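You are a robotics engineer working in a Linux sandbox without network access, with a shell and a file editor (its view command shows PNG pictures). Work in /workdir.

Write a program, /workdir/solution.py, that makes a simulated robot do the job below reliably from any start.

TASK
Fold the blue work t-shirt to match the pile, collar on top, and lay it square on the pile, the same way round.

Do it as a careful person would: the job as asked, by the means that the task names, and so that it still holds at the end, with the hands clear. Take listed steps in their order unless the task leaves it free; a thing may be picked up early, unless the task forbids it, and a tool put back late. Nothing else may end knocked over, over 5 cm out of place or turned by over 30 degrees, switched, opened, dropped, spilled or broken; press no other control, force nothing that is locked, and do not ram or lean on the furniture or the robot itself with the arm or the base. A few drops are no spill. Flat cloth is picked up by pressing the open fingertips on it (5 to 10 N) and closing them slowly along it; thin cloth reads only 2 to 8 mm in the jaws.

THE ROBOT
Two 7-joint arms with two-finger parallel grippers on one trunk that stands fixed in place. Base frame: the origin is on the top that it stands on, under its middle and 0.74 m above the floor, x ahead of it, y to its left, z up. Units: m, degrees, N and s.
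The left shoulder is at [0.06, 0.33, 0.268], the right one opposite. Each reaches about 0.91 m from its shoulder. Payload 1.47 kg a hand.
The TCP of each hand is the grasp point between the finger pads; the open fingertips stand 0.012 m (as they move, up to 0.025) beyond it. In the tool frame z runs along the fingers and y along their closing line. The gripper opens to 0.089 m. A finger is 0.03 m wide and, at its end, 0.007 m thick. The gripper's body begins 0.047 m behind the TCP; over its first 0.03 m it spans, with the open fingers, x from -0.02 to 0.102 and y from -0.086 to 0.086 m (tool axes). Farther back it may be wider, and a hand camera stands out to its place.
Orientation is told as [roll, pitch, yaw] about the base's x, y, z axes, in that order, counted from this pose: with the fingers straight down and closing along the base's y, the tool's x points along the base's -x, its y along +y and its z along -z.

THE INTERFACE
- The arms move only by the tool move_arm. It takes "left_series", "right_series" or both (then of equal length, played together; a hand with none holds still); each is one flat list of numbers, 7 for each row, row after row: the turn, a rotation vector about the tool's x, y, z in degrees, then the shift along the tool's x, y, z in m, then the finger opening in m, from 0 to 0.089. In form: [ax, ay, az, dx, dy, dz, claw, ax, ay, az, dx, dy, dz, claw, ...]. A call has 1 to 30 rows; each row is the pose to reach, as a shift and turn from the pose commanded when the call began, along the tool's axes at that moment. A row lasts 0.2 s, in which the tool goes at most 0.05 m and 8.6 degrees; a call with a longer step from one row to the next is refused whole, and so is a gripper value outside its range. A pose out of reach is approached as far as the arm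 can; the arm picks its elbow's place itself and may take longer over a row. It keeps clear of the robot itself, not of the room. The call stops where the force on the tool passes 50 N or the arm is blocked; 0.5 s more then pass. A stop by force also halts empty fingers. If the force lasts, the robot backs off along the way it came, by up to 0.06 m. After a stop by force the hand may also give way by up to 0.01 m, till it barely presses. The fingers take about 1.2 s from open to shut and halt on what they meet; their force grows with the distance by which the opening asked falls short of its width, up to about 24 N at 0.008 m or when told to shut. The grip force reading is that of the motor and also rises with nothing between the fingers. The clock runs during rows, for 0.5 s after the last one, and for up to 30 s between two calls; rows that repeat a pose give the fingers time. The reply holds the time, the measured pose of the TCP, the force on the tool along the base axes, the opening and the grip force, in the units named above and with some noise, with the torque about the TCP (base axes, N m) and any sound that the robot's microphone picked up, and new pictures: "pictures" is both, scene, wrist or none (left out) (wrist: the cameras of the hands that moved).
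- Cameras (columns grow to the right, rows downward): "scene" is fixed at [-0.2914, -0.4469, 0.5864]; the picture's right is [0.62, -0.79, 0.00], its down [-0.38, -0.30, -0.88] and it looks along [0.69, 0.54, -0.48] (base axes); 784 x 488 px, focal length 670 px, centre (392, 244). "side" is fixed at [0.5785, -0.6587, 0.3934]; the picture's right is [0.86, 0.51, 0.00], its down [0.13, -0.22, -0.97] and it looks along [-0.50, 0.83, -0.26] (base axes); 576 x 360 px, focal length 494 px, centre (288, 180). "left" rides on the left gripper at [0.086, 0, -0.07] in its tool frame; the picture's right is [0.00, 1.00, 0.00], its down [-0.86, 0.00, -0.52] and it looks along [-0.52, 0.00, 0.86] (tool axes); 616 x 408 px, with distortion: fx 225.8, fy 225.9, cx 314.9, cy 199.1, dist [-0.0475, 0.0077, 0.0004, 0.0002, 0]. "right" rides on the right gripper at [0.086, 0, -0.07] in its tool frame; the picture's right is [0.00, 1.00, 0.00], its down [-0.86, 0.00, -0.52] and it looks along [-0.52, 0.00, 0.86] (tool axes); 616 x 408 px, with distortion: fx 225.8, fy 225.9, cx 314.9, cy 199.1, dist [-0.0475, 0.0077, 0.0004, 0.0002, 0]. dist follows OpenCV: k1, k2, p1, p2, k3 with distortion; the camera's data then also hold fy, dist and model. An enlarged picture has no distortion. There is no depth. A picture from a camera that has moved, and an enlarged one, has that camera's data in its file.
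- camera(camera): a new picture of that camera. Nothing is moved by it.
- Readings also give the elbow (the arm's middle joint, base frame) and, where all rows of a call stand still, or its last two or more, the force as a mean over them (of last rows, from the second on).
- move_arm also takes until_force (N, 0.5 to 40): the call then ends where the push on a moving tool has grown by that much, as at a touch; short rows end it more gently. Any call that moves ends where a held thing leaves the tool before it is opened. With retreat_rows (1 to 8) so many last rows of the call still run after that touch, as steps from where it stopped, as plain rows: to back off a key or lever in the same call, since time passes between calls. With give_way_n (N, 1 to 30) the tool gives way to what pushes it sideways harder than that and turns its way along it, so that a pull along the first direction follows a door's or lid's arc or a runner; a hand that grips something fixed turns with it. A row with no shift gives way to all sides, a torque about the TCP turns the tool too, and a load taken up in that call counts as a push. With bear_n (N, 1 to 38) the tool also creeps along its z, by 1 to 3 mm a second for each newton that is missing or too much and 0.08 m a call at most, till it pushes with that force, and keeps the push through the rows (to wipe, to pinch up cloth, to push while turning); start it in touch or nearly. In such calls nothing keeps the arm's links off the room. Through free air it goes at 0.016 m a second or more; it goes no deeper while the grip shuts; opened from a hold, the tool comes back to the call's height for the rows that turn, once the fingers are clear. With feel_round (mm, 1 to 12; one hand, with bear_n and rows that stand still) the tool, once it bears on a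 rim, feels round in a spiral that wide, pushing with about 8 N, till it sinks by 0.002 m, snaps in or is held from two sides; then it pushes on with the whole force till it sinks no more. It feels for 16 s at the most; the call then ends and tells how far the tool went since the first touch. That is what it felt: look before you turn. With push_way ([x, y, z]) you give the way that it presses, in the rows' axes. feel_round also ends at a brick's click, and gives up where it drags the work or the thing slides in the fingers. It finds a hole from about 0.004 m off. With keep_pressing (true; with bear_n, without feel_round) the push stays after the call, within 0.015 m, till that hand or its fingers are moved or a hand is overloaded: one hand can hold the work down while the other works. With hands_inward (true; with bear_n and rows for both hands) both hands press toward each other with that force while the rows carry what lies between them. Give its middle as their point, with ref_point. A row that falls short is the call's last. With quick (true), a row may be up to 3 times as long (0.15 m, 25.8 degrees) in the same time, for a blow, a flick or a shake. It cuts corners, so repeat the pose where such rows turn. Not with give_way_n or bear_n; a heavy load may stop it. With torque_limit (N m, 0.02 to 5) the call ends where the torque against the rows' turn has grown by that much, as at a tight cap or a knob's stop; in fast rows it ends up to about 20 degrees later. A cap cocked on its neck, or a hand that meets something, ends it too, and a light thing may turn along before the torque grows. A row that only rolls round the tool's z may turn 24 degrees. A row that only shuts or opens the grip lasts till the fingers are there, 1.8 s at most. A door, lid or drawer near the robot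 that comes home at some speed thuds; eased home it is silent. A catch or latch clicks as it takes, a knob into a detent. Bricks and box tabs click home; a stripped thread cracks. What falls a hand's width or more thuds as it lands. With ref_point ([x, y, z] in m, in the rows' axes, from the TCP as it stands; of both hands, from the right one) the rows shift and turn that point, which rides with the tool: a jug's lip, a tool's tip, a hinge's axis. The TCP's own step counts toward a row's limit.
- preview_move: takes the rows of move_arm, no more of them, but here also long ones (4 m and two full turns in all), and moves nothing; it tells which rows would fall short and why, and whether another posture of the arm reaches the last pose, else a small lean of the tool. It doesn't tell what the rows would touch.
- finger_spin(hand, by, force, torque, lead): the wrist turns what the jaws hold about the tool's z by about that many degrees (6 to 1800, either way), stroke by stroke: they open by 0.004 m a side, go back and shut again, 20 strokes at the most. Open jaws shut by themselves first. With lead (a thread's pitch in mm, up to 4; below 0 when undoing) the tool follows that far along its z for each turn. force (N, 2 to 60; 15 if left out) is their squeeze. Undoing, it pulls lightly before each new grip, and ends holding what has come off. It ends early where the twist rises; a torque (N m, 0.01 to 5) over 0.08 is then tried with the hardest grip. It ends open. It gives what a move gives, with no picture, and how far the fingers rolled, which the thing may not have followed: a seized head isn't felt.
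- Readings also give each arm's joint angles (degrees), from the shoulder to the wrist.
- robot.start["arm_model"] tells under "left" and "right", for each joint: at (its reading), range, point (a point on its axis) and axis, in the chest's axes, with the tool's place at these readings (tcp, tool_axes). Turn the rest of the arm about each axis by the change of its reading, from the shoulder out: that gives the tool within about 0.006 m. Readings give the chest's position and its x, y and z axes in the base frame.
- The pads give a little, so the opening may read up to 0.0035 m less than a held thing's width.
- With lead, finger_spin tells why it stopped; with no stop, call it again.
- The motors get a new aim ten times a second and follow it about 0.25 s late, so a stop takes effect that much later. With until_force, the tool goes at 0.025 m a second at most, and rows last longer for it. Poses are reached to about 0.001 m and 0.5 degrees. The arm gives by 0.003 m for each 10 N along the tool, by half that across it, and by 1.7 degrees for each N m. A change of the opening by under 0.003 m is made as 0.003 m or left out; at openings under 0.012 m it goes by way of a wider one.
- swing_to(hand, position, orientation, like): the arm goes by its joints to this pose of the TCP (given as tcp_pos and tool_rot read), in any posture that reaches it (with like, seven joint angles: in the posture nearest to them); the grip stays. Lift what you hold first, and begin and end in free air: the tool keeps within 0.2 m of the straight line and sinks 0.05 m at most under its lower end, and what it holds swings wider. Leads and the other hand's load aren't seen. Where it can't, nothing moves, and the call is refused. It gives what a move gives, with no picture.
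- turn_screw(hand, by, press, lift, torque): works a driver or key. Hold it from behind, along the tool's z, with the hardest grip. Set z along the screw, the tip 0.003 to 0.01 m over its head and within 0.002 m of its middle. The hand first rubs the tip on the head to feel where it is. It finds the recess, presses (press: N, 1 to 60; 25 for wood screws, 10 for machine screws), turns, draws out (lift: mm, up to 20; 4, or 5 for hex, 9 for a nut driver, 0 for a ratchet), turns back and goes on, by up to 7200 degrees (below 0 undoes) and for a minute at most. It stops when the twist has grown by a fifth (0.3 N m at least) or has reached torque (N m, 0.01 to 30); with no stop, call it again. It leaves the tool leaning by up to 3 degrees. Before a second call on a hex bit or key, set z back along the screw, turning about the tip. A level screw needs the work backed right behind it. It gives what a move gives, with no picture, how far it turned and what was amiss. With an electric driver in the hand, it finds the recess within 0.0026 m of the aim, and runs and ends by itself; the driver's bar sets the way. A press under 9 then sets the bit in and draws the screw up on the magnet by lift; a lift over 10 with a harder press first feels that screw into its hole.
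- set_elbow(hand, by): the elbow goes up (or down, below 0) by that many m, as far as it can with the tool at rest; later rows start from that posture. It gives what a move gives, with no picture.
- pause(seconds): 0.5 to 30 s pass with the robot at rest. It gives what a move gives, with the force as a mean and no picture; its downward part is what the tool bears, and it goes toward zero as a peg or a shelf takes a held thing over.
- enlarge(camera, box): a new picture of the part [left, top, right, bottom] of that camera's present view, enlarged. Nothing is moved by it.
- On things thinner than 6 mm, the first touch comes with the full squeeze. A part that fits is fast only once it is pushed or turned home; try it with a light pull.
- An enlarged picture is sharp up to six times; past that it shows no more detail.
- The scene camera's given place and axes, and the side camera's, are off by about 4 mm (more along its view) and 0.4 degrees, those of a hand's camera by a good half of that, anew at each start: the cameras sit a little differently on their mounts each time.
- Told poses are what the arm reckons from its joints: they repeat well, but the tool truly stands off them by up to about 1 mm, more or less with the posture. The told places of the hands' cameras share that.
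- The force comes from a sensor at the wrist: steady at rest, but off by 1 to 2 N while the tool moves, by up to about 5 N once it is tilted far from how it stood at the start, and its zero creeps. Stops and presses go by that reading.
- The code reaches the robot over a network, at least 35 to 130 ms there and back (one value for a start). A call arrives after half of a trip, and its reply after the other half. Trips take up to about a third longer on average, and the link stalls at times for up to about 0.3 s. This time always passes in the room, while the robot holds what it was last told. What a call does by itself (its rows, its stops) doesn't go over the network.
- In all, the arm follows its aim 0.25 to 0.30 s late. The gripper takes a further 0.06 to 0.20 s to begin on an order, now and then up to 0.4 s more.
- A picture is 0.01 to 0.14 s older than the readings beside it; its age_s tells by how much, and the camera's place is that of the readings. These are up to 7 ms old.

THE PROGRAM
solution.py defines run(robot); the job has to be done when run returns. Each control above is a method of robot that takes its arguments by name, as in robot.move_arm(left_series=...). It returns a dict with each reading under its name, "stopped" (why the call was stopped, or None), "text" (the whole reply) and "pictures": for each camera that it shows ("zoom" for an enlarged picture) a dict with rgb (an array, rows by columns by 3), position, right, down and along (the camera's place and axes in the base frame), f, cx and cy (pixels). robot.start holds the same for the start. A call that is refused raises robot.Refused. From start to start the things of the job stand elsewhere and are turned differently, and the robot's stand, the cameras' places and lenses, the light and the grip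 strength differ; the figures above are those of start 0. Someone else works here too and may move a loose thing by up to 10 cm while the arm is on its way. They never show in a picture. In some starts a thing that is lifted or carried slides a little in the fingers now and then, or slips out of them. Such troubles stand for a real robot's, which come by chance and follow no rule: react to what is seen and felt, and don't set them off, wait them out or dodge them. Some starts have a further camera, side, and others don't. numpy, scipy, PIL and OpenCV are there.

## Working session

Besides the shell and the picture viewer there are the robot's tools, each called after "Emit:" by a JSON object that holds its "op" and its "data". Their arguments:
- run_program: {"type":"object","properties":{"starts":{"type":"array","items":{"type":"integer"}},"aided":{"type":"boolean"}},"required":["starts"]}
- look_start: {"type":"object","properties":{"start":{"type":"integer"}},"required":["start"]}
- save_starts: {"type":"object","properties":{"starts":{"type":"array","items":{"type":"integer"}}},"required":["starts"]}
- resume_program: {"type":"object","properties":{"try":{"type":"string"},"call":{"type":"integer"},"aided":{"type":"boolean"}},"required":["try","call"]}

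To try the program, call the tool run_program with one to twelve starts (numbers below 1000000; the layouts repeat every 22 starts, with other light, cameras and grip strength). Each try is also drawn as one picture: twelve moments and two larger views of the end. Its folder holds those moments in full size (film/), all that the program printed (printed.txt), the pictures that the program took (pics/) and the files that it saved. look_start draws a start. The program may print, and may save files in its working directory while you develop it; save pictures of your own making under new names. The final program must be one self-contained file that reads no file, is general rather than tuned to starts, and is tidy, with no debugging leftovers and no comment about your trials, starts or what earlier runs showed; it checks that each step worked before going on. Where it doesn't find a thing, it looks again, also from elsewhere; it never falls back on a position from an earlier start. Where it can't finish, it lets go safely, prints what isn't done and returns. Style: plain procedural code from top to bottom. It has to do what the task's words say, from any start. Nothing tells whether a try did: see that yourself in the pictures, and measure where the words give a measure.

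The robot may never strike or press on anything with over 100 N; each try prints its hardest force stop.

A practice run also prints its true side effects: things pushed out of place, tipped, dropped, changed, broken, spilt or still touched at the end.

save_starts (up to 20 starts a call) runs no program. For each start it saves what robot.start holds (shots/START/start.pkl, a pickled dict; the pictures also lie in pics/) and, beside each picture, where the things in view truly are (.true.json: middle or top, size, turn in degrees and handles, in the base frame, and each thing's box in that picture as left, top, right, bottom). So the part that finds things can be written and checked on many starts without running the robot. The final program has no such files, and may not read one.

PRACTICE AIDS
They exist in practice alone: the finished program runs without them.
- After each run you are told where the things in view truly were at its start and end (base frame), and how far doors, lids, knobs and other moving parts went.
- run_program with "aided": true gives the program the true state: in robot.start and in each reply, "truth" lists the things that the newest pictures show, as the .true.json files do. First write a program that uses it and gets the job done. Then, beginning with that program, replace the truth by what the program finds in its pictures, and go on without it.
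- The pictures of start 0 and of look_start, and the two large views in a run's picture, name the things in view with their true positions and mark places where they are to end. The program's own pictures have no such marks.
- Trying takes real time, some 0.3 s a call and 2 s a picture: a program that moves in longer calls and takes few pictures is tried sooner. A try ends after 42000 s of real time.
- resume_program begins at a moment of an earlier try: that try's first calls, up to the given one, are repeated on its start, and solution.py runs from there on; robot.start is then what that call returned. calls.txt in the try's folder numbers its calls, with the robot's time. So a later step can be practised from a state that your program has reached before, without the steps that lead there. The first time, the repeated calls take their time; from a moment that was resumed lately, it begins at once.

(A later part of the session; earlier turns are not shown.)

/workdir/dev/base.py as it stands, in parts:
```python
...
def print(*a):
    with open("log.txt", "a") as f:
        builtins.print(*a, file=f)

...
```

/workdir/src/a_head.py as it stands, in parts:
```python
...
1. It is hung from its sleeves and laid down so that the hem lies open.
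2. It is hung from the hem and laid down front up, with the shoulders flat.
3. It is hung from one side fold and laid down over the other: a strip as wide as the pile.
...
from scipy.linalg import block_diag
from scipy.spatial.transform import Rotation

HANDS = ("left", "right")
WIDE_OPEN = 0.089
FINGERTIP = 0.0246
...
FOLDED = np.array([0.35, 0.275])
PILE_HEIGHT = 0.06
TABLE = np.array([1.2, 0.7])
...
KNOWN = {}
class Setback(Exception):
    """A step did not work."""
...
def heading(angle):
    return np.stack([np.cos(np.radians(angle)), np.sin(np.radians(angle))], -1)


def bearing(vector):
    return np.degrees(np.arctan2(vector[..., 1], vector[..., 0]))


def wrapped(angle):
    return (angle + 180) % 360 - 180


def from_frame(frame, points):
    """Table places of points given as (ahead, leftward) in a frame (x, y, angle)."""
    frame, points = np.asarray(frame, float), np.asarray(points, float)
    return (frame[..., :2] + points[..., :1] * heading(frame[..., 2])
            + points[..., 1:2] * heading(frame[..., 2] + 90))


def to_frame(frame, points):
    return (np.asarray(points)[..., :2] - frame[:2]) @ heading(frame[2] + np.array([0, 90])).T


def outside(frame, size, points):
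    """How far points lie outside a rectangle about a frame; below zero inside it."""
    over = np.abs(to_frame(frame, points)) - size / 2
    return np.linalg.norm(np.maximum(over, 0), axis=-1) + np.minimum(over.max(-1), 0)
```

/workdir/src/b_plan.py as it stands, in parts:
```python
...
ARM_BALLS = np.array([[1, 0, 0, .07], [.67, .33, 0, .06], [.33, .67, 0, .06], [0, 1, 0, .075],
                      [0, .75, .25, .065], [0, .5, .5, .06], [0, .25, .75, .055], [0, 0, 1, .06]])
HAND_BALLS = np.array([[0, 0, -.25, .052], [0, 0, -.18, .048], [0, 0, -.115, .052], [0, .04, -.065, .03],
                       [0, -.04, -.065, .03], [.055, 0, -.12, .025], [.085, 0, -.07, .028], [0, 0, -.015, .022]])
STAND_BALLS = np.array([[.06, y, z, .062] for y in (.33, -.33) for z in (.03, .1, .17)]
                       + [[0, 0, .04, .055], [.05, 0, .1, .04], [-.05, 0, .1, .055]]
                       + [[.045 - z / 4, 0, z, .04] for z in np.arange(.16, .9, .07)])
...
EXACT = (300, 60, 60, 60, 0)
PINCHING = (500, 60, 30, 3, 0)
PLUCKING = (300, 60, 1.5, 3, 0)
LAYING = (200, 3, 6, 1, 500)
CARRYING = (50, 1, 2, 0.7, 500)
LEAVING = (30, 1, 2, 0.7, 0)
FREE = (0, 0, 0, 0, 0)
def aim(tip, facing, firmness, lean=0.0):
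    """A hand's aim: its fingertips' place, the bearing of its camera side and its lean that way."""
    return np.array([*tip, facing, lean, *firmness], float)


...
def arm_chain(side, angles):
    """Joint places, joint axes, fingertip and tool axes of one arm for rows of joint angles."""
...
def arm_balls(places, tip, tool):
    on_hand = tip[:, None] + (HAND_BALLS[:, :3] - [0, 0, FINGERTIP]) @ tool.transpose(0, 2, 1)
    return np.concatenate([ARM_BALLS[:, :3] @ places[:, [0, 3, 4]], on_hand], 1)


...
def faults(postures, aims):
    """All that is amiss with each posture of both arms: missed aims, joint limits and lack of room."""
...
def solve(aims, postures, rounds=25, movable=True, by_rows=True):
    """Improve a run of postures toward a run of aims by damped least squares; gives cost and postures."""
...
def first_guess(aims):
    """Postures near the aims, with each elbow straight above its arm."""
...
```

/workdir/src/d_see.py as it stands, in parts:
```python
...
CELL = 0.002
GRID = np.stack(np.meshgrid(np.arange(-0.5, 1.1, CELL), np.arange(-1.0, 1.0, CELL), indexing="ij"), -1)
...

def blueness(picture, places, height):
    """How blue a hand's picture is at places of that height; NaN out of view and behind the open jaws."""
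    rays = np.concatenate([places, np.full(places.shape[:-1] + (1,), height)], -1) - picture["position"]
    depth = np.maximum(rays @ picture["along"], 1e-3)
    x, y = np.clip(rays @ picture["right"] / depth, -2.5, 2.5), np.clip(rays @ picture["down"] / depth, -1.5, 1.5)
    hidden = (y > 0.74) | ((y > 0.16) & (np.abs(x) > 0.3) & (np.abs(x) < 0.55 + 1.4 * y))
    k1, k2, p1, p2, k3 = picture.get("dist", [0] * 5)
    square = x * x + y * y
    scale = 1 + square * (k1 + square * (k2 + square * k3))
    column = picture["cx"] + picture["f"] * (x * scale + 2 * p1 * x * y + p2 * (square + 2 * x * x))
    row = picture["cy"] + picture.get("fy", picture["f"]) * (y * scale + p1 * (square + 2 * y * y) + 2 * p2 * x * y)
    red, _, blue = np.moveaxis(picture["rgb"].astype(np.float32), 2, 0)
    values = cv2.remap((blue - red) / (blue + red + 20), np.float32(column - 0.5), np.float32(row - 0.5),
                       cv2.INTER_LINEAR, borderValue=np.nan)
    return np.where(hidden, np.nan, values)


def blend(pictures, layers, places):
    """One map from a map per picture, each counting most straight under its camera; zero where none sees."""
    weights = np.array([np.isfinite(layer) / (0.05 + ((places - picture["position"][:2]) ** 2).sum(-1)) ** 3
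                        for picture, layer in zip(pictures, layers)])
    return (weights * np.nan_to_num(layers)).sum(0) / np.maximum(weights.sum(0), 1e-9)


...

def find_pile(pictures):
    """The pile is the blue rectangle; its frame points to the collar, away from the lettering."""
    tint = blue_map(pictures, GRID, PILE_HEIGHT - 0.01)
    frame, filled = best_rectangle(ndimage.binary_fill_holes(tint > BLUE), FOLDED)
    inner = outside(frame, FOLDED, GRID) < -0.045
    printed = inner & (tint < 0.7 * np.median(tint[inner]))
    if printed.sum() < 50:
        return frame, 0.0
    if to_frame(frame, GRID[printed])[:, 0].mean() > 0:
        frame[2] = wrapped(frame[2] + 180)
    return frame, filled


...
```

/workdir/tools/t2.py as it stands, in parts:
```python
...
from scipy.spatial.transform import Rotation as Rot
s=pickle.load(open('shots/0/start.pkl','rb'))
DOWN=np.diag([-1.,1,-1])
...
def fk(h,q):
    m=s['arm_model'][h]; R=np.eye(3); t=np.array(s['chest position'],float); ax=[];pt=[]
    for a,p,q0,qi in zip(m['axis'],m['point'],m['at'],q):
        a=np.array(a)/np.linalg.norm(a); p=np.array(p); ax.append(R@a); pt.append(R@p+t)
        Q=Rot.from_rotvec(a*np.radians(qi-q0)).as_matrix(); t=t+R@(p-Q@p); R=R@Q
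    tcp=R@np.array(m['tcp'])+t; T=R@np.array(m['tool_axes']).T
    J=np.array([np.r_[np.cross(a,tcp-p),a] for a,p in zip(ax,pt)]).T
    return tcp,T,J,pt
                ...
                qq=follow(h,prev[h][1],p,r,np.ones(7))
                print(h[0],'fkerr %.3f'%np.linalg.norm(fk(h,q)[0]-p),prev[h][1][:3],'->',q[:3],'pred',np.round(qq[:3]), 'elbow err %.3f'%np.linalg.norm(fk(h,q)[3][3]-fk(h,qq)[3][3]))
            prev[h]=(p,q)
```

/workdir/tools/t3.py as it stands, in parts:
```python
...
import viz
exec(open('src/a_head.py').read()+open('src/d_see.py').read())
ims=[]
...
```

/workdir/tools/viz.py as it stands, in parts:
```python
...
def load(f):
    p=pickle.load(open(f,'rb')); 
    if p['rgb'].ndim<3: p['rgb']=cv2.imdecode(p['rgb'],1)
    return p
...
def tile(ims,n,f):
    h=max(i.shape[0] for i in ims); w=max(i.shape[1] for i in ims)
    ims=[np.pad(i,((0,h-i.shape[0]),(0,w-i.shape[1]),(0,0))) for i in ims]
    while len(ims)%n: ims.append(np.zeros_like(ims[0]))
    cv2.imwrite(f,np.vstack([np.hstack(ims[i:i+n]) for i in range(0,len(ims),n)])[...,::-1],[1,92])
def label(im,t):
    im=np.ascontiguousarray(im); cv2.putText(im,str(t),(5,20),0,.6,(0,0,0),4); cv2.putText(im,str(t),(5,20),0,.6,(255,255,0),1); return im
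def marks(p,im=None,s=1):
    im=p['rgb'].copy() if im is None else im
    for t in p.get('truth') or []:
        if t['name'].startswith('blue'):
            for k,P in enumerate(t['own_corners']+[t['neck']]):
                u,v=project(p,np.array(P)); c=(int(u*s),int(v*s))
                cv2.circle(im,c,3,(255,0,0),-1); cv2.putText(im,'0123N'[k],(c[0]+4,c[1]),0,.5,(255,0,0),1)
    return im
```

```bash
cd /workdir && cat > src/c_move.py <<'E'
# ---------------------------------------------------------------- moving

def call(control, **arguments):
    """Use a control of the robot and keep its readings."""
    reply = getattr(KNOWN["robot"], control)(**arguments)
    if "left_tcp_pos" in reply:
        KNOWN["reply"] = reply
    return reply


def readings(name):
    return np.array([KNOWN["reply"][f"{hand}_{name}"] for hand in HANDS], float)


def pose_now(side):
    """The TCP and the tool's axes as last read."""
    return (readings("tcp_pos")[side],
            Rotation.from_euler("xyz", readings("tool_rot")[side], degrees=True).as_matrix() * [-1, 1, -1])


def rows_through(postures, sides, pace, turn):
    """The series that lead the hands through the poses of a run of postures, in rows of that size at most."""
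    shifts, turns = [], []
    for side in sides:
        place, axes = pose_now(side)
        _, _, tips, tools = arm_chain(side, postures[:, side])
        shifts.append(np.r_[[np.zeros(3)], (tips - FINGERTIP * tools[:, :, 2] - place) @ axes])
        turns.append(Rotation.from_matrix(np.r_[[np.eye(3)], axes.T @ tools]))
    sizes = [np.linalg.norm(np.diff(shift, axis=0), axis=1) / pace for shift in shifts]
    sizes += [np.degrees((each[:-1].inv() * each[1:]).magnitude()) / turn for each in turns]
    marks = np.r_[0, np.cumsum(np.max(sizes, 0) // 1 + 1)]
    rows = np.arange(1, marks[-1] + 1)
    return {f"{HANDS[side]}_series": np.column_stack(
        [Slerp(marks, each)(rows).as_rotvec(degrees=True), *[np.interp(rows, marks, axis) for axis in shift.T],
         np.full(len(rows), KNOWN["jaws"][side])]).ravel().tolist() for side, shift, each in zip(sides, shifts, turns)}


def follow(postures, sides=(0, 1), pace=0.045):
    """Move the hands through a run of postures, in as few calls as will do."""
    while len(postures):
        for count in range(len(postures), 0, -1):
            series = rows_through(postures[:count], sides, pace, 8.2)
            if all(len(rows) <= 30 * 7 for rows in series.values()):
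                break
        stopped = call("move_arm", **series)["stopped"]
        if stopped:
            raise Setback(f"a move was stopped: {stopped}")
        postures = postures[count:]


def shortfall(postures, sides):
    """By how much the robot says it would miss the poses of a run of postures."""
    text = call("preview_move", **rows_through(postures, sides, np.inf, np.inf))["text"]
    return max(map(float, re.findall(r"short by (\d+\.?\d*) m", text)), default=0.0)


def set_jaws(openings, sides=(0, 1), **options):
    """Run the jaws through some openings while the hands stand still."""
    rows = [number for opening in openings for number in (0, 0, 0, 0, 0, 0, float(opening))]
    KNOWN["jaws"][list(sides)] = openings[-1]
    call("move_arm", **{f"{HANDS[side]}_series": rows for side in sides}, **options)


def swing(side, angles):
    _, _, tip, tool = arm_chain(side, angles[None])
    turn = Rotation.from_matrix(tool[0] * [-1, 1, -1]).as_euler("xyz", degrees=True)
    stopped = call("swing_to", hand=HANDS[side], position=(tip[0] - FINGERTIP * tool[0, :, 2]).tolist(),
                   orientation=turn.tolist(), like=angles.tolist())["stopped"]
    if stopped:
        raise Setback(f"a swing was stopped: {stopped}")


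def travel(goal, steps=6):
    """Bring the empty hands to a posture, one arm after the other, round whatever is in their way."""
    start = readings("joint angles")
    ways = []
    for order in ((0, 1), (1, 0)):
        shares = np.clip(np.arange(2 * steps + 1)[:, None] / steps - order, 0, 1)
        aims = np.tile(aim((0, 0, 0), 0, FREE), (len(shares), 2, 1))
        straight = start + shares[..., None] * (goal - start)
        cost, run = solve(aims, straight, 15, (shares > 0) & (shares < 1), by_rows=False)
        ways.append((cost, order, run, np.abs(run - straight).max((0, 2))))
    _, order, run, detours = min(ways)
    for turn, side in enumerate(order):
        part = run[turn * steps:(turn + 1) * steps + 1, side]
        if np.abs(goal - start)[side].max() > 2:
            for angles in part[2::2] if detours[side] > 6 or np.abs(goal - start)[side, 0] > 90 else part[-1:]:
                swing(side, angles)


def rest_aims(lean=5.0):
    return np.array([aim((0.38, y, 0.525), 0, EXACT, lean) for y in (0.24, -0.24)])


def posture_for(aims):
    aims = np.array([aims, aims])
    return solve(aims, first_guess(aims))[1][0]


def rest():
    """Put both hands, open, where their cameras overlook the table."""
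    travel(posture_for(rest_aims()))
    if KNOWN["jaws"].min() < WIDE_OPEN:
        set_jaws([WIDE_OPEN])


def hand_pictures(sides=(0, 1)):
    return [call("camera", camera=HANDS[side])["pictures"][HANDS[side]] for side in sides]


def pinch(opening, sides=(0, 1), force=6.0):
    """Press the open fingertips on the cloth and shut them slowly along it."""
    closing = np.linspace(opening, 0, int(opening / 0.014) + 2)
    set_jaws([opening, opening, *closing], sides, bear_n=force)


def check_grip(least, sides=(0, 1)):
    for side in sides:
        if readings("gripper_width")[side] < least:
            raise Setback(f"the {HANDS[side]} hand does not hold the cloth")


E
sed -i 's/import Rotation$/import Rotation, Slerp/' src/a_head.py
cat > src/e_route.py <<'E'
# ---------------------------------------------------------------- routes for two hands with the shirt

HOVER = 0.13


def free_room():
    """For each cell, how far it lies from the table's edges, the pile and the robot's feet."""
    room = np.minimum(-outside(KNOWN["table"], TABLE, GRID), outside(KNOWN["pile"], FOLDED, GRID) - 0.03)
    for x, y, _, radius in STAND_BALLS[STAND_BALLS[:, 2] < 0.05]:
        room = np.minimum(room, np.linalg.norm(GRID - (x, y), axis=-1) - radius)
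    return room


def mirrored(points):
    return np.array([(ahead, sign * aside) for ahead, aside in points for sign in (1, -1)])


def places_for(outline, stations, ahead, count):
    """Good frames, pointing roughly to the bearing ahead, for laying cloth down; each with a cost.

    The outline of the cloth and the stations of the hands are given for the frame's left half.
    """
    room = free_room()
    spots = GRID[::5, ::5][room[::5, ::5] > 0]
    found = []
    for off in range(-60, 61, 5):
        frames = np.c_[spots, np.full(len(spots), ahead + off)][:, None]
        cells = (from_frame(frames, mirrored(outline)) - GRID[0, 0]) / CELL
        gaps = ndimage.map_coordinates(room, np.moveaxis(cells, 2, 0), order=0, cval=-1).min(1)
        hands = from_frame(frames, mirrored(stations) * [1, heading(ahead)[0]]).reshape(len(spots), -1, 2, 2)
        reach = np.linalg.norm(hands - KNOWN["shoulders"], axis=-1)
        strain = (((reach - np.clip(reach, 0.27, 0.55)) / 0.07) ** 2).sum((1, 2))
        costs = (np.maximum(0.035 - gaps, 0) / 0.012) ** 2 + strain + (off / 35) ** 2
        found.append((costs.min(), off, frames[costs.argmin(), 0]))
    chosen = []
    for cost, _, frame in sorted(found):
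        if all(abs(frame[2] - other[2]) >= 20 and cost < least + 8 for least, other in chosen):
            chosen.append((cost, frame))
    return chosen[:count]


def hands_at(frame, ahead, spread):
    """Places for the two hands, side by side across a frame."""
    return left_first(from_frame(frame, mirrored([(ahead, spread / 2)])))


def left_first(points):
    return points[np.argsort(-points[:, 1])]


def stop(points, height, facing, firmness):
    """Aims for both hands; their facings count from the line that runs from the right hand to the left."""
    line = bearing(points[0] - points[1])
    return np.array([aim((*point, height), line + turn, firmness) for point, turn in zip(points, facing)])


def part_way(first, last, share):
    """Two hands' places on the way between two pairs of places; they turn so that the arms don't cross."""
    lines = np.array([first[0] - first[1], last[0] - last[1]])
    shares = np.array([1 - share, share])
    line = heading(90 + shares @ wrapped(bearing(lines) - 90)) * (shares @ np.linalg.norm(lines, axis=1))
    return shares @ [first.mean(0), last.mean(0)] + np.outer([0.5, -0.5], line)


def route(points, facing, pinching, lift, frame, lay):
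    """The legs of one handling: down to two points, up through (share of the way, height),
    along a frame through (ahead, height, spread), and away."""
    laid = [(hands_at(frame, ahead, spread), height) for ahead, height, spread in lay]
    return {"hover": [stop(points, HOVER, facing, LEAVING)],
            "down": [stop(points, height, facing, pinching) for height in (0.06, 0.008)],
            "lift": [stop(part_way(points, laid[0][0], share), height, facing, CARRYING) for share, height in lift]
            + [stop(*laid[0], facing, LAYING)],
            "lay": [stop(*each, facing, LAYING) for each in laid[1:]],
            "away": [stop(laid[-1][0], laid[-1][1] + 0.1, facing, LEAVING)]}


def ranked(routes, keep=4):
    """Solve routes, each given with a cost of its own and a tag; the best first, as cost, legs of postures, tag."""
    trials = []
    for price, legs, tag in routes:
        aims = np.concatenate(list(legs.values()))
        cost, run = solve(aims, first_guess(aims), 8)
        trials.append((price + cost, price, aims, run, legs, tag))
    plans = []
    for _, price, aims, run, legs, tag in sorted(trials, key=lambda trial: trial[0])[:keep]:
        cost, run = solve(aims, run, 40)
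        parts = np.split(run, np.cumsum([len(leg) for leg in legs.values()]))
        plans.append((price + cost, dict(zip(legs, parts)), tag))
    return sorted(plans, key=lambda plan: plan[0])


def sleeve_routes(ends):
    lift = [(0.12, 0.13), (0.35, 0.27), (0.6, 0.40), (0.85, 0.50)]
    lay = [(-0.05, 0.56, 0.58), (0.07, 0.43, 0.58), (0.19, 0.31, 0.58), (0.25, 0.20, 0.54), (0.27, 0.08, 0.48)]
    outline = [(0, 0), (-0.02, 0.25), (0.12, 0.25), (0.22, 0.31), (0.29, 0.26), (0.3, 0.12), (0.3, 0)]
    stations = [(0.02, 0.215), (0.19, 0.29), (0.26, 0.25)]
    places = sorted(places_for(outline, stations, 0, 1) + places_for(outline, stations, 180, 1), key=lambda place: place[0])
    return [(price, route(left_first(ends), facing, PLUCKING, lift, frame, lay), frame)
            for price, frame in places for facing in itertools.product((0, -90, 180), repeat=2)]


def hem_routes(corners, ahead):
    lift = [(0.05, 0.14), (0.2, 0.30), (0.45, 0.46), (0.72, 0.61)]
    lay = [(0.018, 0.71, 0.43), (0.14, 0.56, 0.43), (0.26, 0.41, 0.43), (0.135, 0.285, 0.43),
           (0.24, 0.18, 0.43), (0.35, 0.07, 0.43), (0.355, 0.02, 0.43)]
    outline = [(-0.03, 0), (0.01, 0.1), (0.06, 0.2), (0.12, 0.28), (0.25, 0.3), (0.38, 0.24), (0.38, 0)]
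    stations = [(0.05, 0.215), (0.135, 0.215), (0.35, 0.215)]
    facing = (ahead + 90, ahead + 90)
    return [(price, route(left_first(corners), np.add(facing, twists), PLUCKING, lift, frame, lay), frame)
            for price, frame in places_for(outline, stations, ahead, 3)
            for twists in itertools.product((45, -45), repeat=2)]


def strip_routes(fold_lines):
    """Routes for the side folds from the ends (shoulder, hem) of the left and the right fold line.

    The tag is the frame of the strip to be, pointing to its collar.
    """
    lift = [(0.05, 0.13), (0.25, 0.27), (0.5, 0.38), (0.75, 0.46)]
    lay = [(0.078, 0.51, 0.61), (-0.037, 0.392, 0.61), (-0.152, 0.275, 0.61), (-0.012, 0.15, 0.61), (0.118, 0.015, 0.61)]
    outline = [(ahead, aside) for ahead in (-0.14, 0.11) for aside in (0, 0.12, 0.24, 0.34)] + [(0, 0.34)]
    stations = [(-0.152, 0.305), (0.118, 0.305)]
    routes = []
    for price, frame in places_for(outline, stations, 0, 2) + places_for(outline, stations, 180, 2):
        for sign, points in zip((1, -1), fold_lines):
            strip = frame - [0, 0, 90 * sign]
            held = points if heading(strip[2])[1] > 0 else points[::-1]
            routes += [(price, route(held, facing, PINCHING, lift, frame, lay), strip)
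                       for facing in itertools.product((0, 180), repeat=2)]
    return routes


def pile_routes(crease, early=0):
    """Routes from two points on the strip's crease (its left, its right) onto the pile.

    The hand that comes from afar lets go that many stops before the end.
    """
    pile = KNOWN["pile"]
    frame = pile + [0, 0, 180]
    spread = np.linalg.norm(crease[0] - crease[1]) - 0.004
    order = np.argsort(-to_frame(pile, KNOWN["shoulders"])[:, 1])
    far = np.linalg.norm(KNOWN["shoulders"] - pile[:2], axis=1).argmax()
    lift = [(0, 0.2), (0.08, 0.37), (0.3, 0.435), (0.55, 0.435), (0.8, 0.435)]
    lay = [(ahead, PILE_HEIGHT + height, spread) for ahead, height in
           [(-0.18, 0.375), (-0.09, 0.275), (0, 0.185), (0.06, 0.125), (0.095, 0.09), (0.125, 0.06), (0.155, 0.03)]]
    routes = []
    for facing in itertools.product((0, 180), repeat=2):
        legs = route(crease[order], facing, PINCHING, lift, frame, lay)
        for aims, shoulder in itertools.product(legs["lift"][2:-1], KNOWN["shoulders"]):
            away = aims[:, :2].mean(0) - shoulder
            aims[:, :2] += away * max(0.27 / np.linalg.norm(away) - 1, 0)
        if early:
            waiting = legs["lay"][-early - 1][far]
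            for aims in legs["lay"][-early:] + legs["away"]:
                aims[far] = aim(waiting[:3] + [0, 0, 0.07], waiting[3], LEAVING)
        routes.append((0, legs, (far, early)))
    return routes


E
cat > tools/plantest.py <<'E'
import sys,time,pickle,os; sys.path.insert(0,'tools')
os.environ['OPENBLAS_NUM_THREADS']='1'; os.environ['OMP_NUM_THREADS']='1'
import viz
exec(''.join(open('src/'+f).read() for f in ('a_head.py','b_plan.py','c_move.py','d_see.py','e_route.py')))
np.set_printoptions(linewidth=200,suppress=True)
st=pickle.load(open('shots/0/start.pkl','rb')); TR=pickle.load(open('dev/truth.pkl','rb'))
KNOWN.update(chest=np.array(st['chest position']),arms=[{k:np.array(v,float) for k,v in st['arm_model'][h].items()} for h in HANDS])
KNOWN['shoulders']=np.array([a['point'][0,:2] for a in KNOWN['arms']])
TA=dict(A=(.138,-.187,90),B=(.303,-.173,135),b=(.236,-.17,135),C=(.26,.185,90),D=(.238,.11,90))
LAY={0:('A',.17,-.62,90),6:('A',.17,-.6,95),10:('A',.13,-.59,88),1:('B',.596,-.427,127),5:('B',.547,-.457,142),9:('B',.641,-.33,134),11:('B',.582,-.392,129),12:('B',.559,-.438,128),15:('b',.558,-.352,140),16:('b',.528,-.394,124),18:('B',.578,-.427,131),19:('B',.563,-.407,139),21:('B',.54,-.445,123),
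2:('C',.234,.57,-94),7:('C',.22,.58,-90),17:('C',.26,.58,-87),3:('D',.36,-.25,96),4:('D',.36,-.254,90),8:('D',.35,-.26,99),13:('D',.36,-.25,83),14:('D',.36,-.23,87),20:('D',.35,-.24,98)}
def setup(s):
    k,x,y,a=LAY[s]; KNOWN['table']=np.array(TA[k],float); KNOWN['pile']=np.array([x,y,wrapped(a+90)],float)
NAMES=sum([[h+n for n in ['tip']*3+['level']+['twist']*2+['lean']*3+['lim%d'%i for i in range(1,8)]+['reg']*2+['low%d'%i for i in range(16)]+['edge%d'%i for i in range(3,16)]+['stand%d'%i for i in range(2,16)]+['self%d'%i for i in range(7,16)]] for h in 'LR'],[])+['stretch']+['cross%d'%i for i in range(16)]
def room_gap(run):
    T=KNOWN['table']; p=to_frame(T,KNOWN['pile'][:2]); su=np.sign(p[0]); sv=np.sign(heading(KNOWN['pile'][2])@heading(T[2]+90))
    r=np.r_[ARM_BALLS[:,3],HAND_BALLS[:,3]]; w=[];c=[]
    for i in (0,1):
        pl,_,tip,tool=arm_chain(i,run[:,i]); b=to_frame(T,arm_balls(pl,tip,tool))*[su,sv]
        w.append((.62-b[...,0]-r).min()); c.append((np.hypot(np.maximum(b[...,0]+.4,0),np.maximum(.38-b[...,1],0))-r).min())
    return round(min(w),3),round(min(c),3)
def report(name,routes,verbose=False):
    t=time.process_time(); routes=[(p,l,(tag,l,p)) for p,l,tag in routes]; P=ranked(routes); cost,legs,(tag,al,price)=P[0]
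    run=np.concatenate(list(legs.values())); aims=np.concatenate(list(al.values())); F=faults(run,aims)**2
    top=sorted([(F[:,j].sum(),NAMES[j],F[:,j].argmax()) for j in range(F.shape[1])])[::-1][:5]
    err=max(np.linalg.norm(arm_chain(i,run[:,i])[2]-aims[:,i,:3],axis=1)[aims[:,i,5]>=100].max() for i in (0,1))
    fac=wrapped(aims[2,:,3]-bearing(aims[2,0,:2]-aims[2,1,:2])).round()
    lean=[int(np.degrees(np.arcsin(arm_chain(i,run[2:3,i])[3][0,2,0]))) for i in (0,1)]
    print(' ',name,'n=%d %.1fs'%(len(routes),time.process_time()-t),[round(p[0]) for p in P],'price %.0f'%price,np.round(tag,2),'fac',fac,'lean',lean,'err %.3f'%err,'room',*room_gap(run),' '.join('%s@%d:%.0f'%(n,k,v) for v,n,k in top if v>1))
    if verbose: print(np.c_[run[:,0],run[:,1],F.sum(1)].round().astype(int))
    return tag,legs
if __name__=='__main__':
  for s in map(int,sys.argv[2].split(',')):
    setup(s); print(s,LAY[s]); w=sys.argv[1]; v='v' in w
    oc=np.array(TR[s]['blue work t-shirt'][s]['own_corners'])[2:,:2]; ends=oc+(oc[::-1]-oc)*.04
    f1=report('P1',sleeve_routes(ends),v)[0] if '1' in w else sleeve_routes(ends)[0][2]
    R=hem_routes(hands_at(f1,.02,.435),0 if heading(KNOWN['pile'][2])[0]<0 else 180)
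    f2=report('P2',R,v)[0] if '2' in w else R[0][2]
    R=strip_routes([from_frame(f2,[(.06,k*.135),(.36,k*.135)]) for k in (-1,1)])
    f3=report('P3',R,v)[0] if '3' in w else R[0][2]
    if '4' in w:
        for turn in (0,180):
            for early in ((0,2) if LAY[s][0]=='C' else (0,)): report('P4 %d'%wrapped(f3[2]+turn),pile_routes(from_frame(f3+[0,0,turn],[(-.03,.075),(-.03,-.075)]),early),v)
E
(python3 tools/plantest.py 1234 0,1,2 > /tmp/a.txt 2>&1 &  python3 tools/plantest.py 1234 3,5,16 > /tmp/b.txt 2>&1; wait); cat /tmp/a.txt /tmp/b.txt
```

```text
0 ('A', 0.17, -0.62, 90)
  P1 n=18 6.4s [15, 15, 16, 23] price 4 [ 0.13 -0.17 10.  ] fac [-180. -180.] lean [-16, -3] err 0.001 room 0.259 -0.01 Llean@2:1
  P2 n=12 5.6s [36, 40, 46, 49] price 11 [ 0.02 -0.15 40.  ] fac [45. 45.] lean [22, 22] err 0.001 room 0.304 0.06 Llean@2:4 Rlean@2:3 Llevel@7:1 Rlean@1:1
  P3 n=32 9.0s [20, 20, 20, 22] price 5 [ 0.32 -0.08 90.  ] fac [-180.    0.] lean [-4, 5] err 0.000 room 0.249 0.168 Llean@11:1
  P4 90 n=4 3.8s [41, 55, 157, 174] price 0 [0 0] fac [0. 0.] lean [-7, -4] err 0.006 room -0.037 0.232 Llean@14:6 Rlevel@8:3 Rtwist@8:3 Ltwist@8:3 Rtwist@8:2
  P4 -90 n=4 3.7s [29, 37, 39, 43] price 0 [0 0] fac [-180. -180.] lean [0, -6] err 0.008 room -0.049 0.21 Llean@8:6 Llean@8:2 Ltip@14:2 Redge8@8:1 Rlevel@8:1
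1 ('B', 0.596, -0.427, 127)
  P1 n=18 4.7s [25, 25, 25, 31] price 4 [ 0.07 -0.23 60.  ] fac [   0. -180.] lean [15, -4] err 0.000 room 0.336 0.038 Llevel@7:2 Ledge3@12:1 Llean@2:1
  P2 n=12 5.0s [32, 33, 35, 36] price 2 [ 0.13 -0.14 35.  ] fac [ 45. 135.] lean [-20, -14] err 0.001 room 0.31 -0.02 Llean@1:5 Llevel@7:2 Rlevel@7:2 Rlean@2:1
  P3 n=32 8.0s [16, 18, 23, 23] price 4 [  0.09  -0.11 150.  ] fac [   0. -180.] lean [-3, -1] err 0.001 room 0.356 0.012 Llevel@9:1
  P4 150 n=4 3.5s [37, 45, 133, 281] price 0 [0 0] fac [0. 0.] lean [-17, -22] err 0.001 room 0.105 0.244 Llean@1:5 cross15@1:3 Redge3@1:3 Rlean@1:3 Llean@1:2
  P4 -30 n=4 3.7s [28, 28, 29, 30] price 0 [0 0] fac [0. 0.] lean [-4, 46] err 0.001 room 0.101 0.193 Rlean@2:7 Llean@8:3 Rlean@2:3 Rstand11@1:2 Llean@8:2
2 ('C', 0.234, 0.57, -94)
  P1 n=18 4.5s [10, 11, 12, 12] price 0 [  0.55   0.   180.  ] fac [-90. -90.] lean [-20, -5] err 0.000 room 0.329 0.008 Llean@2:3 Rlean@7:1
  P2 n=12 4.0s [10, 11, 13, 14] price 1 [  0.54   0.   205.  ] fac [-135. -135.] lean [-4, -1] err 0.000 room 0.348 0.009 Rlean@7:1
  P3 n=32 7.3s [11, 11, 12, 12] price 0 [ 0.43 -0.04 90.  ] fac [0. 0.] lean [-1, -5] err 0.000 room 0.38 -0.0 
  P4 90 n=4 3.7s [34, 37, 132, 190] price 0 [1 0] fac [-180. -180.] lean [-2, -8] err 0.003 room -0.0 0.12 Rtwist@14:9 Rlevel@14:5 Rlean@8:3 Rtwist@14:2 Rstand14@14:2
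  P4 90 n=4 3.6s [17, 26, 110, 171] price 0 [1 2] fac [-180. -180.] lean [0, -10] err 0.001 room -0.0 0.117 Rlean@8:3 Rlevel@12:1
  P4 -90 n=4 3.8s [21, 29, 62, 62] price 0 [1 0] fac [0. 0.] lean [-7, -3] err 0.001 room 0.029 0.176 Rlevel@14:5 Rlean@8:3 Rtwist@14:1 Rtwist@14:1
  P4 -90 n=4 3.5s [11, 16, 17, 19] price 0 [1 2] fac [0. 0.] lean [-7, -2] err 0.001 room 0.028 0.176 Rlean@8:3
3 ('D', 0.36, -0.25, 96)
  P1 n=18 5.7s [6, 7, 7, 8] price 0 [  0.46   0.28 175.  ] fac [-90. -90.] lean [-3, -2] err 0.000 room 0.075 0.19 
  P2 n=12 4.7s [11, 11, 12, 14] price 0 [-0.03  0.39 -5.  ] fac [45. 45.] lean [0, -1] err 0.000 room 0.11 0.11 
  P3 n=32 9.5s [28, 29, 43, 43] price 0 [   0.33    0.31 -110.  ] fac [-180.    0.] lean [5, 25] err 0.001 room 0.065 0.096 Rstand12@2:5 Rstand14@1:5 Rlean@1:3 Rreg@7:2
  P4 -110 n=4 3.8s [19, 27, 32, 113] price 0 [0 0] fac [   0. -180.] lean [6, 1] err 0.002 room -0.016 0.076 Rlevel@1:7 Rtip@1:1
  P4 70 n=4 3.6s [16, 75, 101, 118] price 0 [0 0] fac [0. 0.] lean [-15, 4] err 0.000 room -0.027 0.141 
5 ('B', 0.547, -0.457, 142)
  P1 n=18 5.1s [25, 25, 25, 34] price 4 [ 0.07 -0.23 60.  ] fac [   0. -180.] lean [13, -4] err 0.000 room 0.336 0.038 Llevel@7:2 Llean@2:2
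  P2 n=12 5.3s [34, 34, 42, 42] price 3 [ 0.17 -0.14 45.  ] fac [135. 135.] lean [21, -13] err 0.003 room 0.357 0.004 Llean@1:3 Llean@1:3 Ltwist@2:2 Rlean@2:2 Ltwist@2:1
  P3 n=32 8.7s [17, 21, 23, 24] price 3 [  0.1   -0.12 150.  ] fac [   0. -180.] lean [-6, 3] err 0.001 room 0.344 0.012 Llevel@9:1
  P4 150 n=4 3.8s [106, 113, 236, 277] price 0 [0 0] fac [-180.    0.] lean [48, -27] err 0.027 room 0.134 0.213 Ltip@8:27 Llean@1:11 Rtip@8:5 Rtip@8:5 Llean@1:4
  P4 -30 n=4 4.1s [82, 82, 82, 87] price 0 [0 0] fac [   0. -180.] lean [-4, -35] err 0.027 room 0.067 0.2 Ltip@8:27 Rtip@8:5 Rtip@8:5 Rstand12@2:5 Rlean@1:5
16 ('b', 0.528, -0.394, 124)
  P1 n=18 6.4s [24, 24, 25, 25] price 5 [  0.17   0.06 240.  ] fac [  0. -90.] lean [22, -14] err 0.000 room 0.42 0.106 Llean@1:3 Llevel@4:2 Rlean@2:1 Ledge3@1:1
  P2 n=12 4.2s [26, 28, 31, 32] price 7 [ 0.11 -0.13 40.  ] fac [135.  45.] lean [-18, 5] err 0.000 room 0.4 0.268 Llean@2:3 Ltwist@3:2
  P3 n=32 9.4s [22, 22, 29, 29] price 5 [  0.07  -0.04 150.  ] fac [   0. -180.] lean [-4, 2] err 0.001 room 0.376 0.092 Llevel@9:2
  P4 150 n=4 4.0s [25, 36, 108, 217] price 0 [0 0] fac [0. 0.] lean [-11, -14] err 0.000 room 0.121 0.283 Llean@8:3 Ltwist@8:2 Rlean@1:1 Redge3@1:1
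  P4 -30 n=4 4.1s [24, 27, 71, 78] price 0 [0 0] fac [   0. -180.] lean [-25, -28] err 0.000 room 0.043 0.213 Rlean@1:4 Llean@2:3 Rlean@1:2 Lstand6@1:1 Llean@2:1
```

```bash
cd /workdir && python3 - <<'E'
s=open('src/d_see.py').read()
s=s.replace('''def blueness(picture, places, height):
    """How blue a hand's picture is at places of that height; NaN out of view and behind the open jaws."""''','''def seen_at(picture, values, places, height):
    """Values over a hand's picture, read at places of that height; NaN out of view and behind the open jaws."""''')
a=s.index('    red, _, blue'); b=s.index('def blend')
s=s[:a]+'''    read = cv2.remap(np.float32(values), np.float32(column - 0.5), np.float32(row - 0.5), cv2.INTER_LINEAR,
                     borderValue=np.nan)
    return np.where(hidden, np.nan, read)


def blueness(picture, places, height):
    red, _, blue = np.moveaxis(picture["rgb"].astype(float), 2, 0)
    return seen_at(picture, (blue - red) / (blue + red + 20), places, height)


'''+s[b:]
s=s.replace('def find_pile','''def find_space(pictures):
    """How far each cell lies inside the space for the arms: the table, and beside it where the grainy floor shows."""
    table = outside(KNOWN["table"], TABLE, GRID)
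    free = table < 0.02
    for picture in pictures:
        light = np.log(picture["rgb"].sum(-1) + 30.0)
        grain = ndimage.median_filter(np.abs(ndimage.gaussian_laplace(light, 1.2))[::2, ::2], 7)
        grain = seen_at(picture, cv2.resize(grain, light.shape[::-1]), GRID, 0.0)
        free |= grain > 2.5 * np.nanmedian(grain[table < 0])
        KNOWN.setdefault('g',[]).append(grain/np.nanmedian(grain[table < 0]))
    free = ndimage.gaussian_filter(free * 1.0, 0.015 / CELL) > 0.5
    return CELL * (ndimage.distance_transform_edt(free) - ndimage.distance_transform_edt(~free))


def find_pile''')
open('src/d_see.py','w').write(s)
E
cat > tools/t3.py <<'E'
import sys,time; sys.path.insert(0,'tools')
import viz
exec(open('src/a_head.py').read()+open('src/d_see.py').read())
ims=[]
T={0:(.138,-.187,90),10:(.138,-.187,90),2:(.26,.185,90),17:(.26,.185,90),3:(.238,.11,90),8:(.238,.11,90),15:(.236,-.17,135),16:(.236,-.17,135)}
for s in (0,1,2,3,5,8,9,10,15,16,17,18):
    P=[viz.load(f'runs/005_start{s}/top_{h}.pkl') for h in HANDS]
    KNOWN['table']=np.array(T.get(s,(.303,-.173,135))); KNOWN['g']=[]; sp=find_space(P)
    im=np.clip(np.nan_to_num(KNOWN['g']).max(0)*50,0,255).astype('u1'); im=cv2.cvtColor(im,8)
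    im[np.abs(outside(KNOWN['table'],TABLE,GRID))<.003]=(255,0,0); im[np.abs(sp)<.004]=(0,255,0)
    ims.append(viz.label(cv2.resize(im[::-1,::-1],None,fx=.45,fy=.45,interpolation=3),s))
viz.tile(ims,4,'view/a.jpg')
E
python3 tools/t3.py
```

```text
(no output)
```

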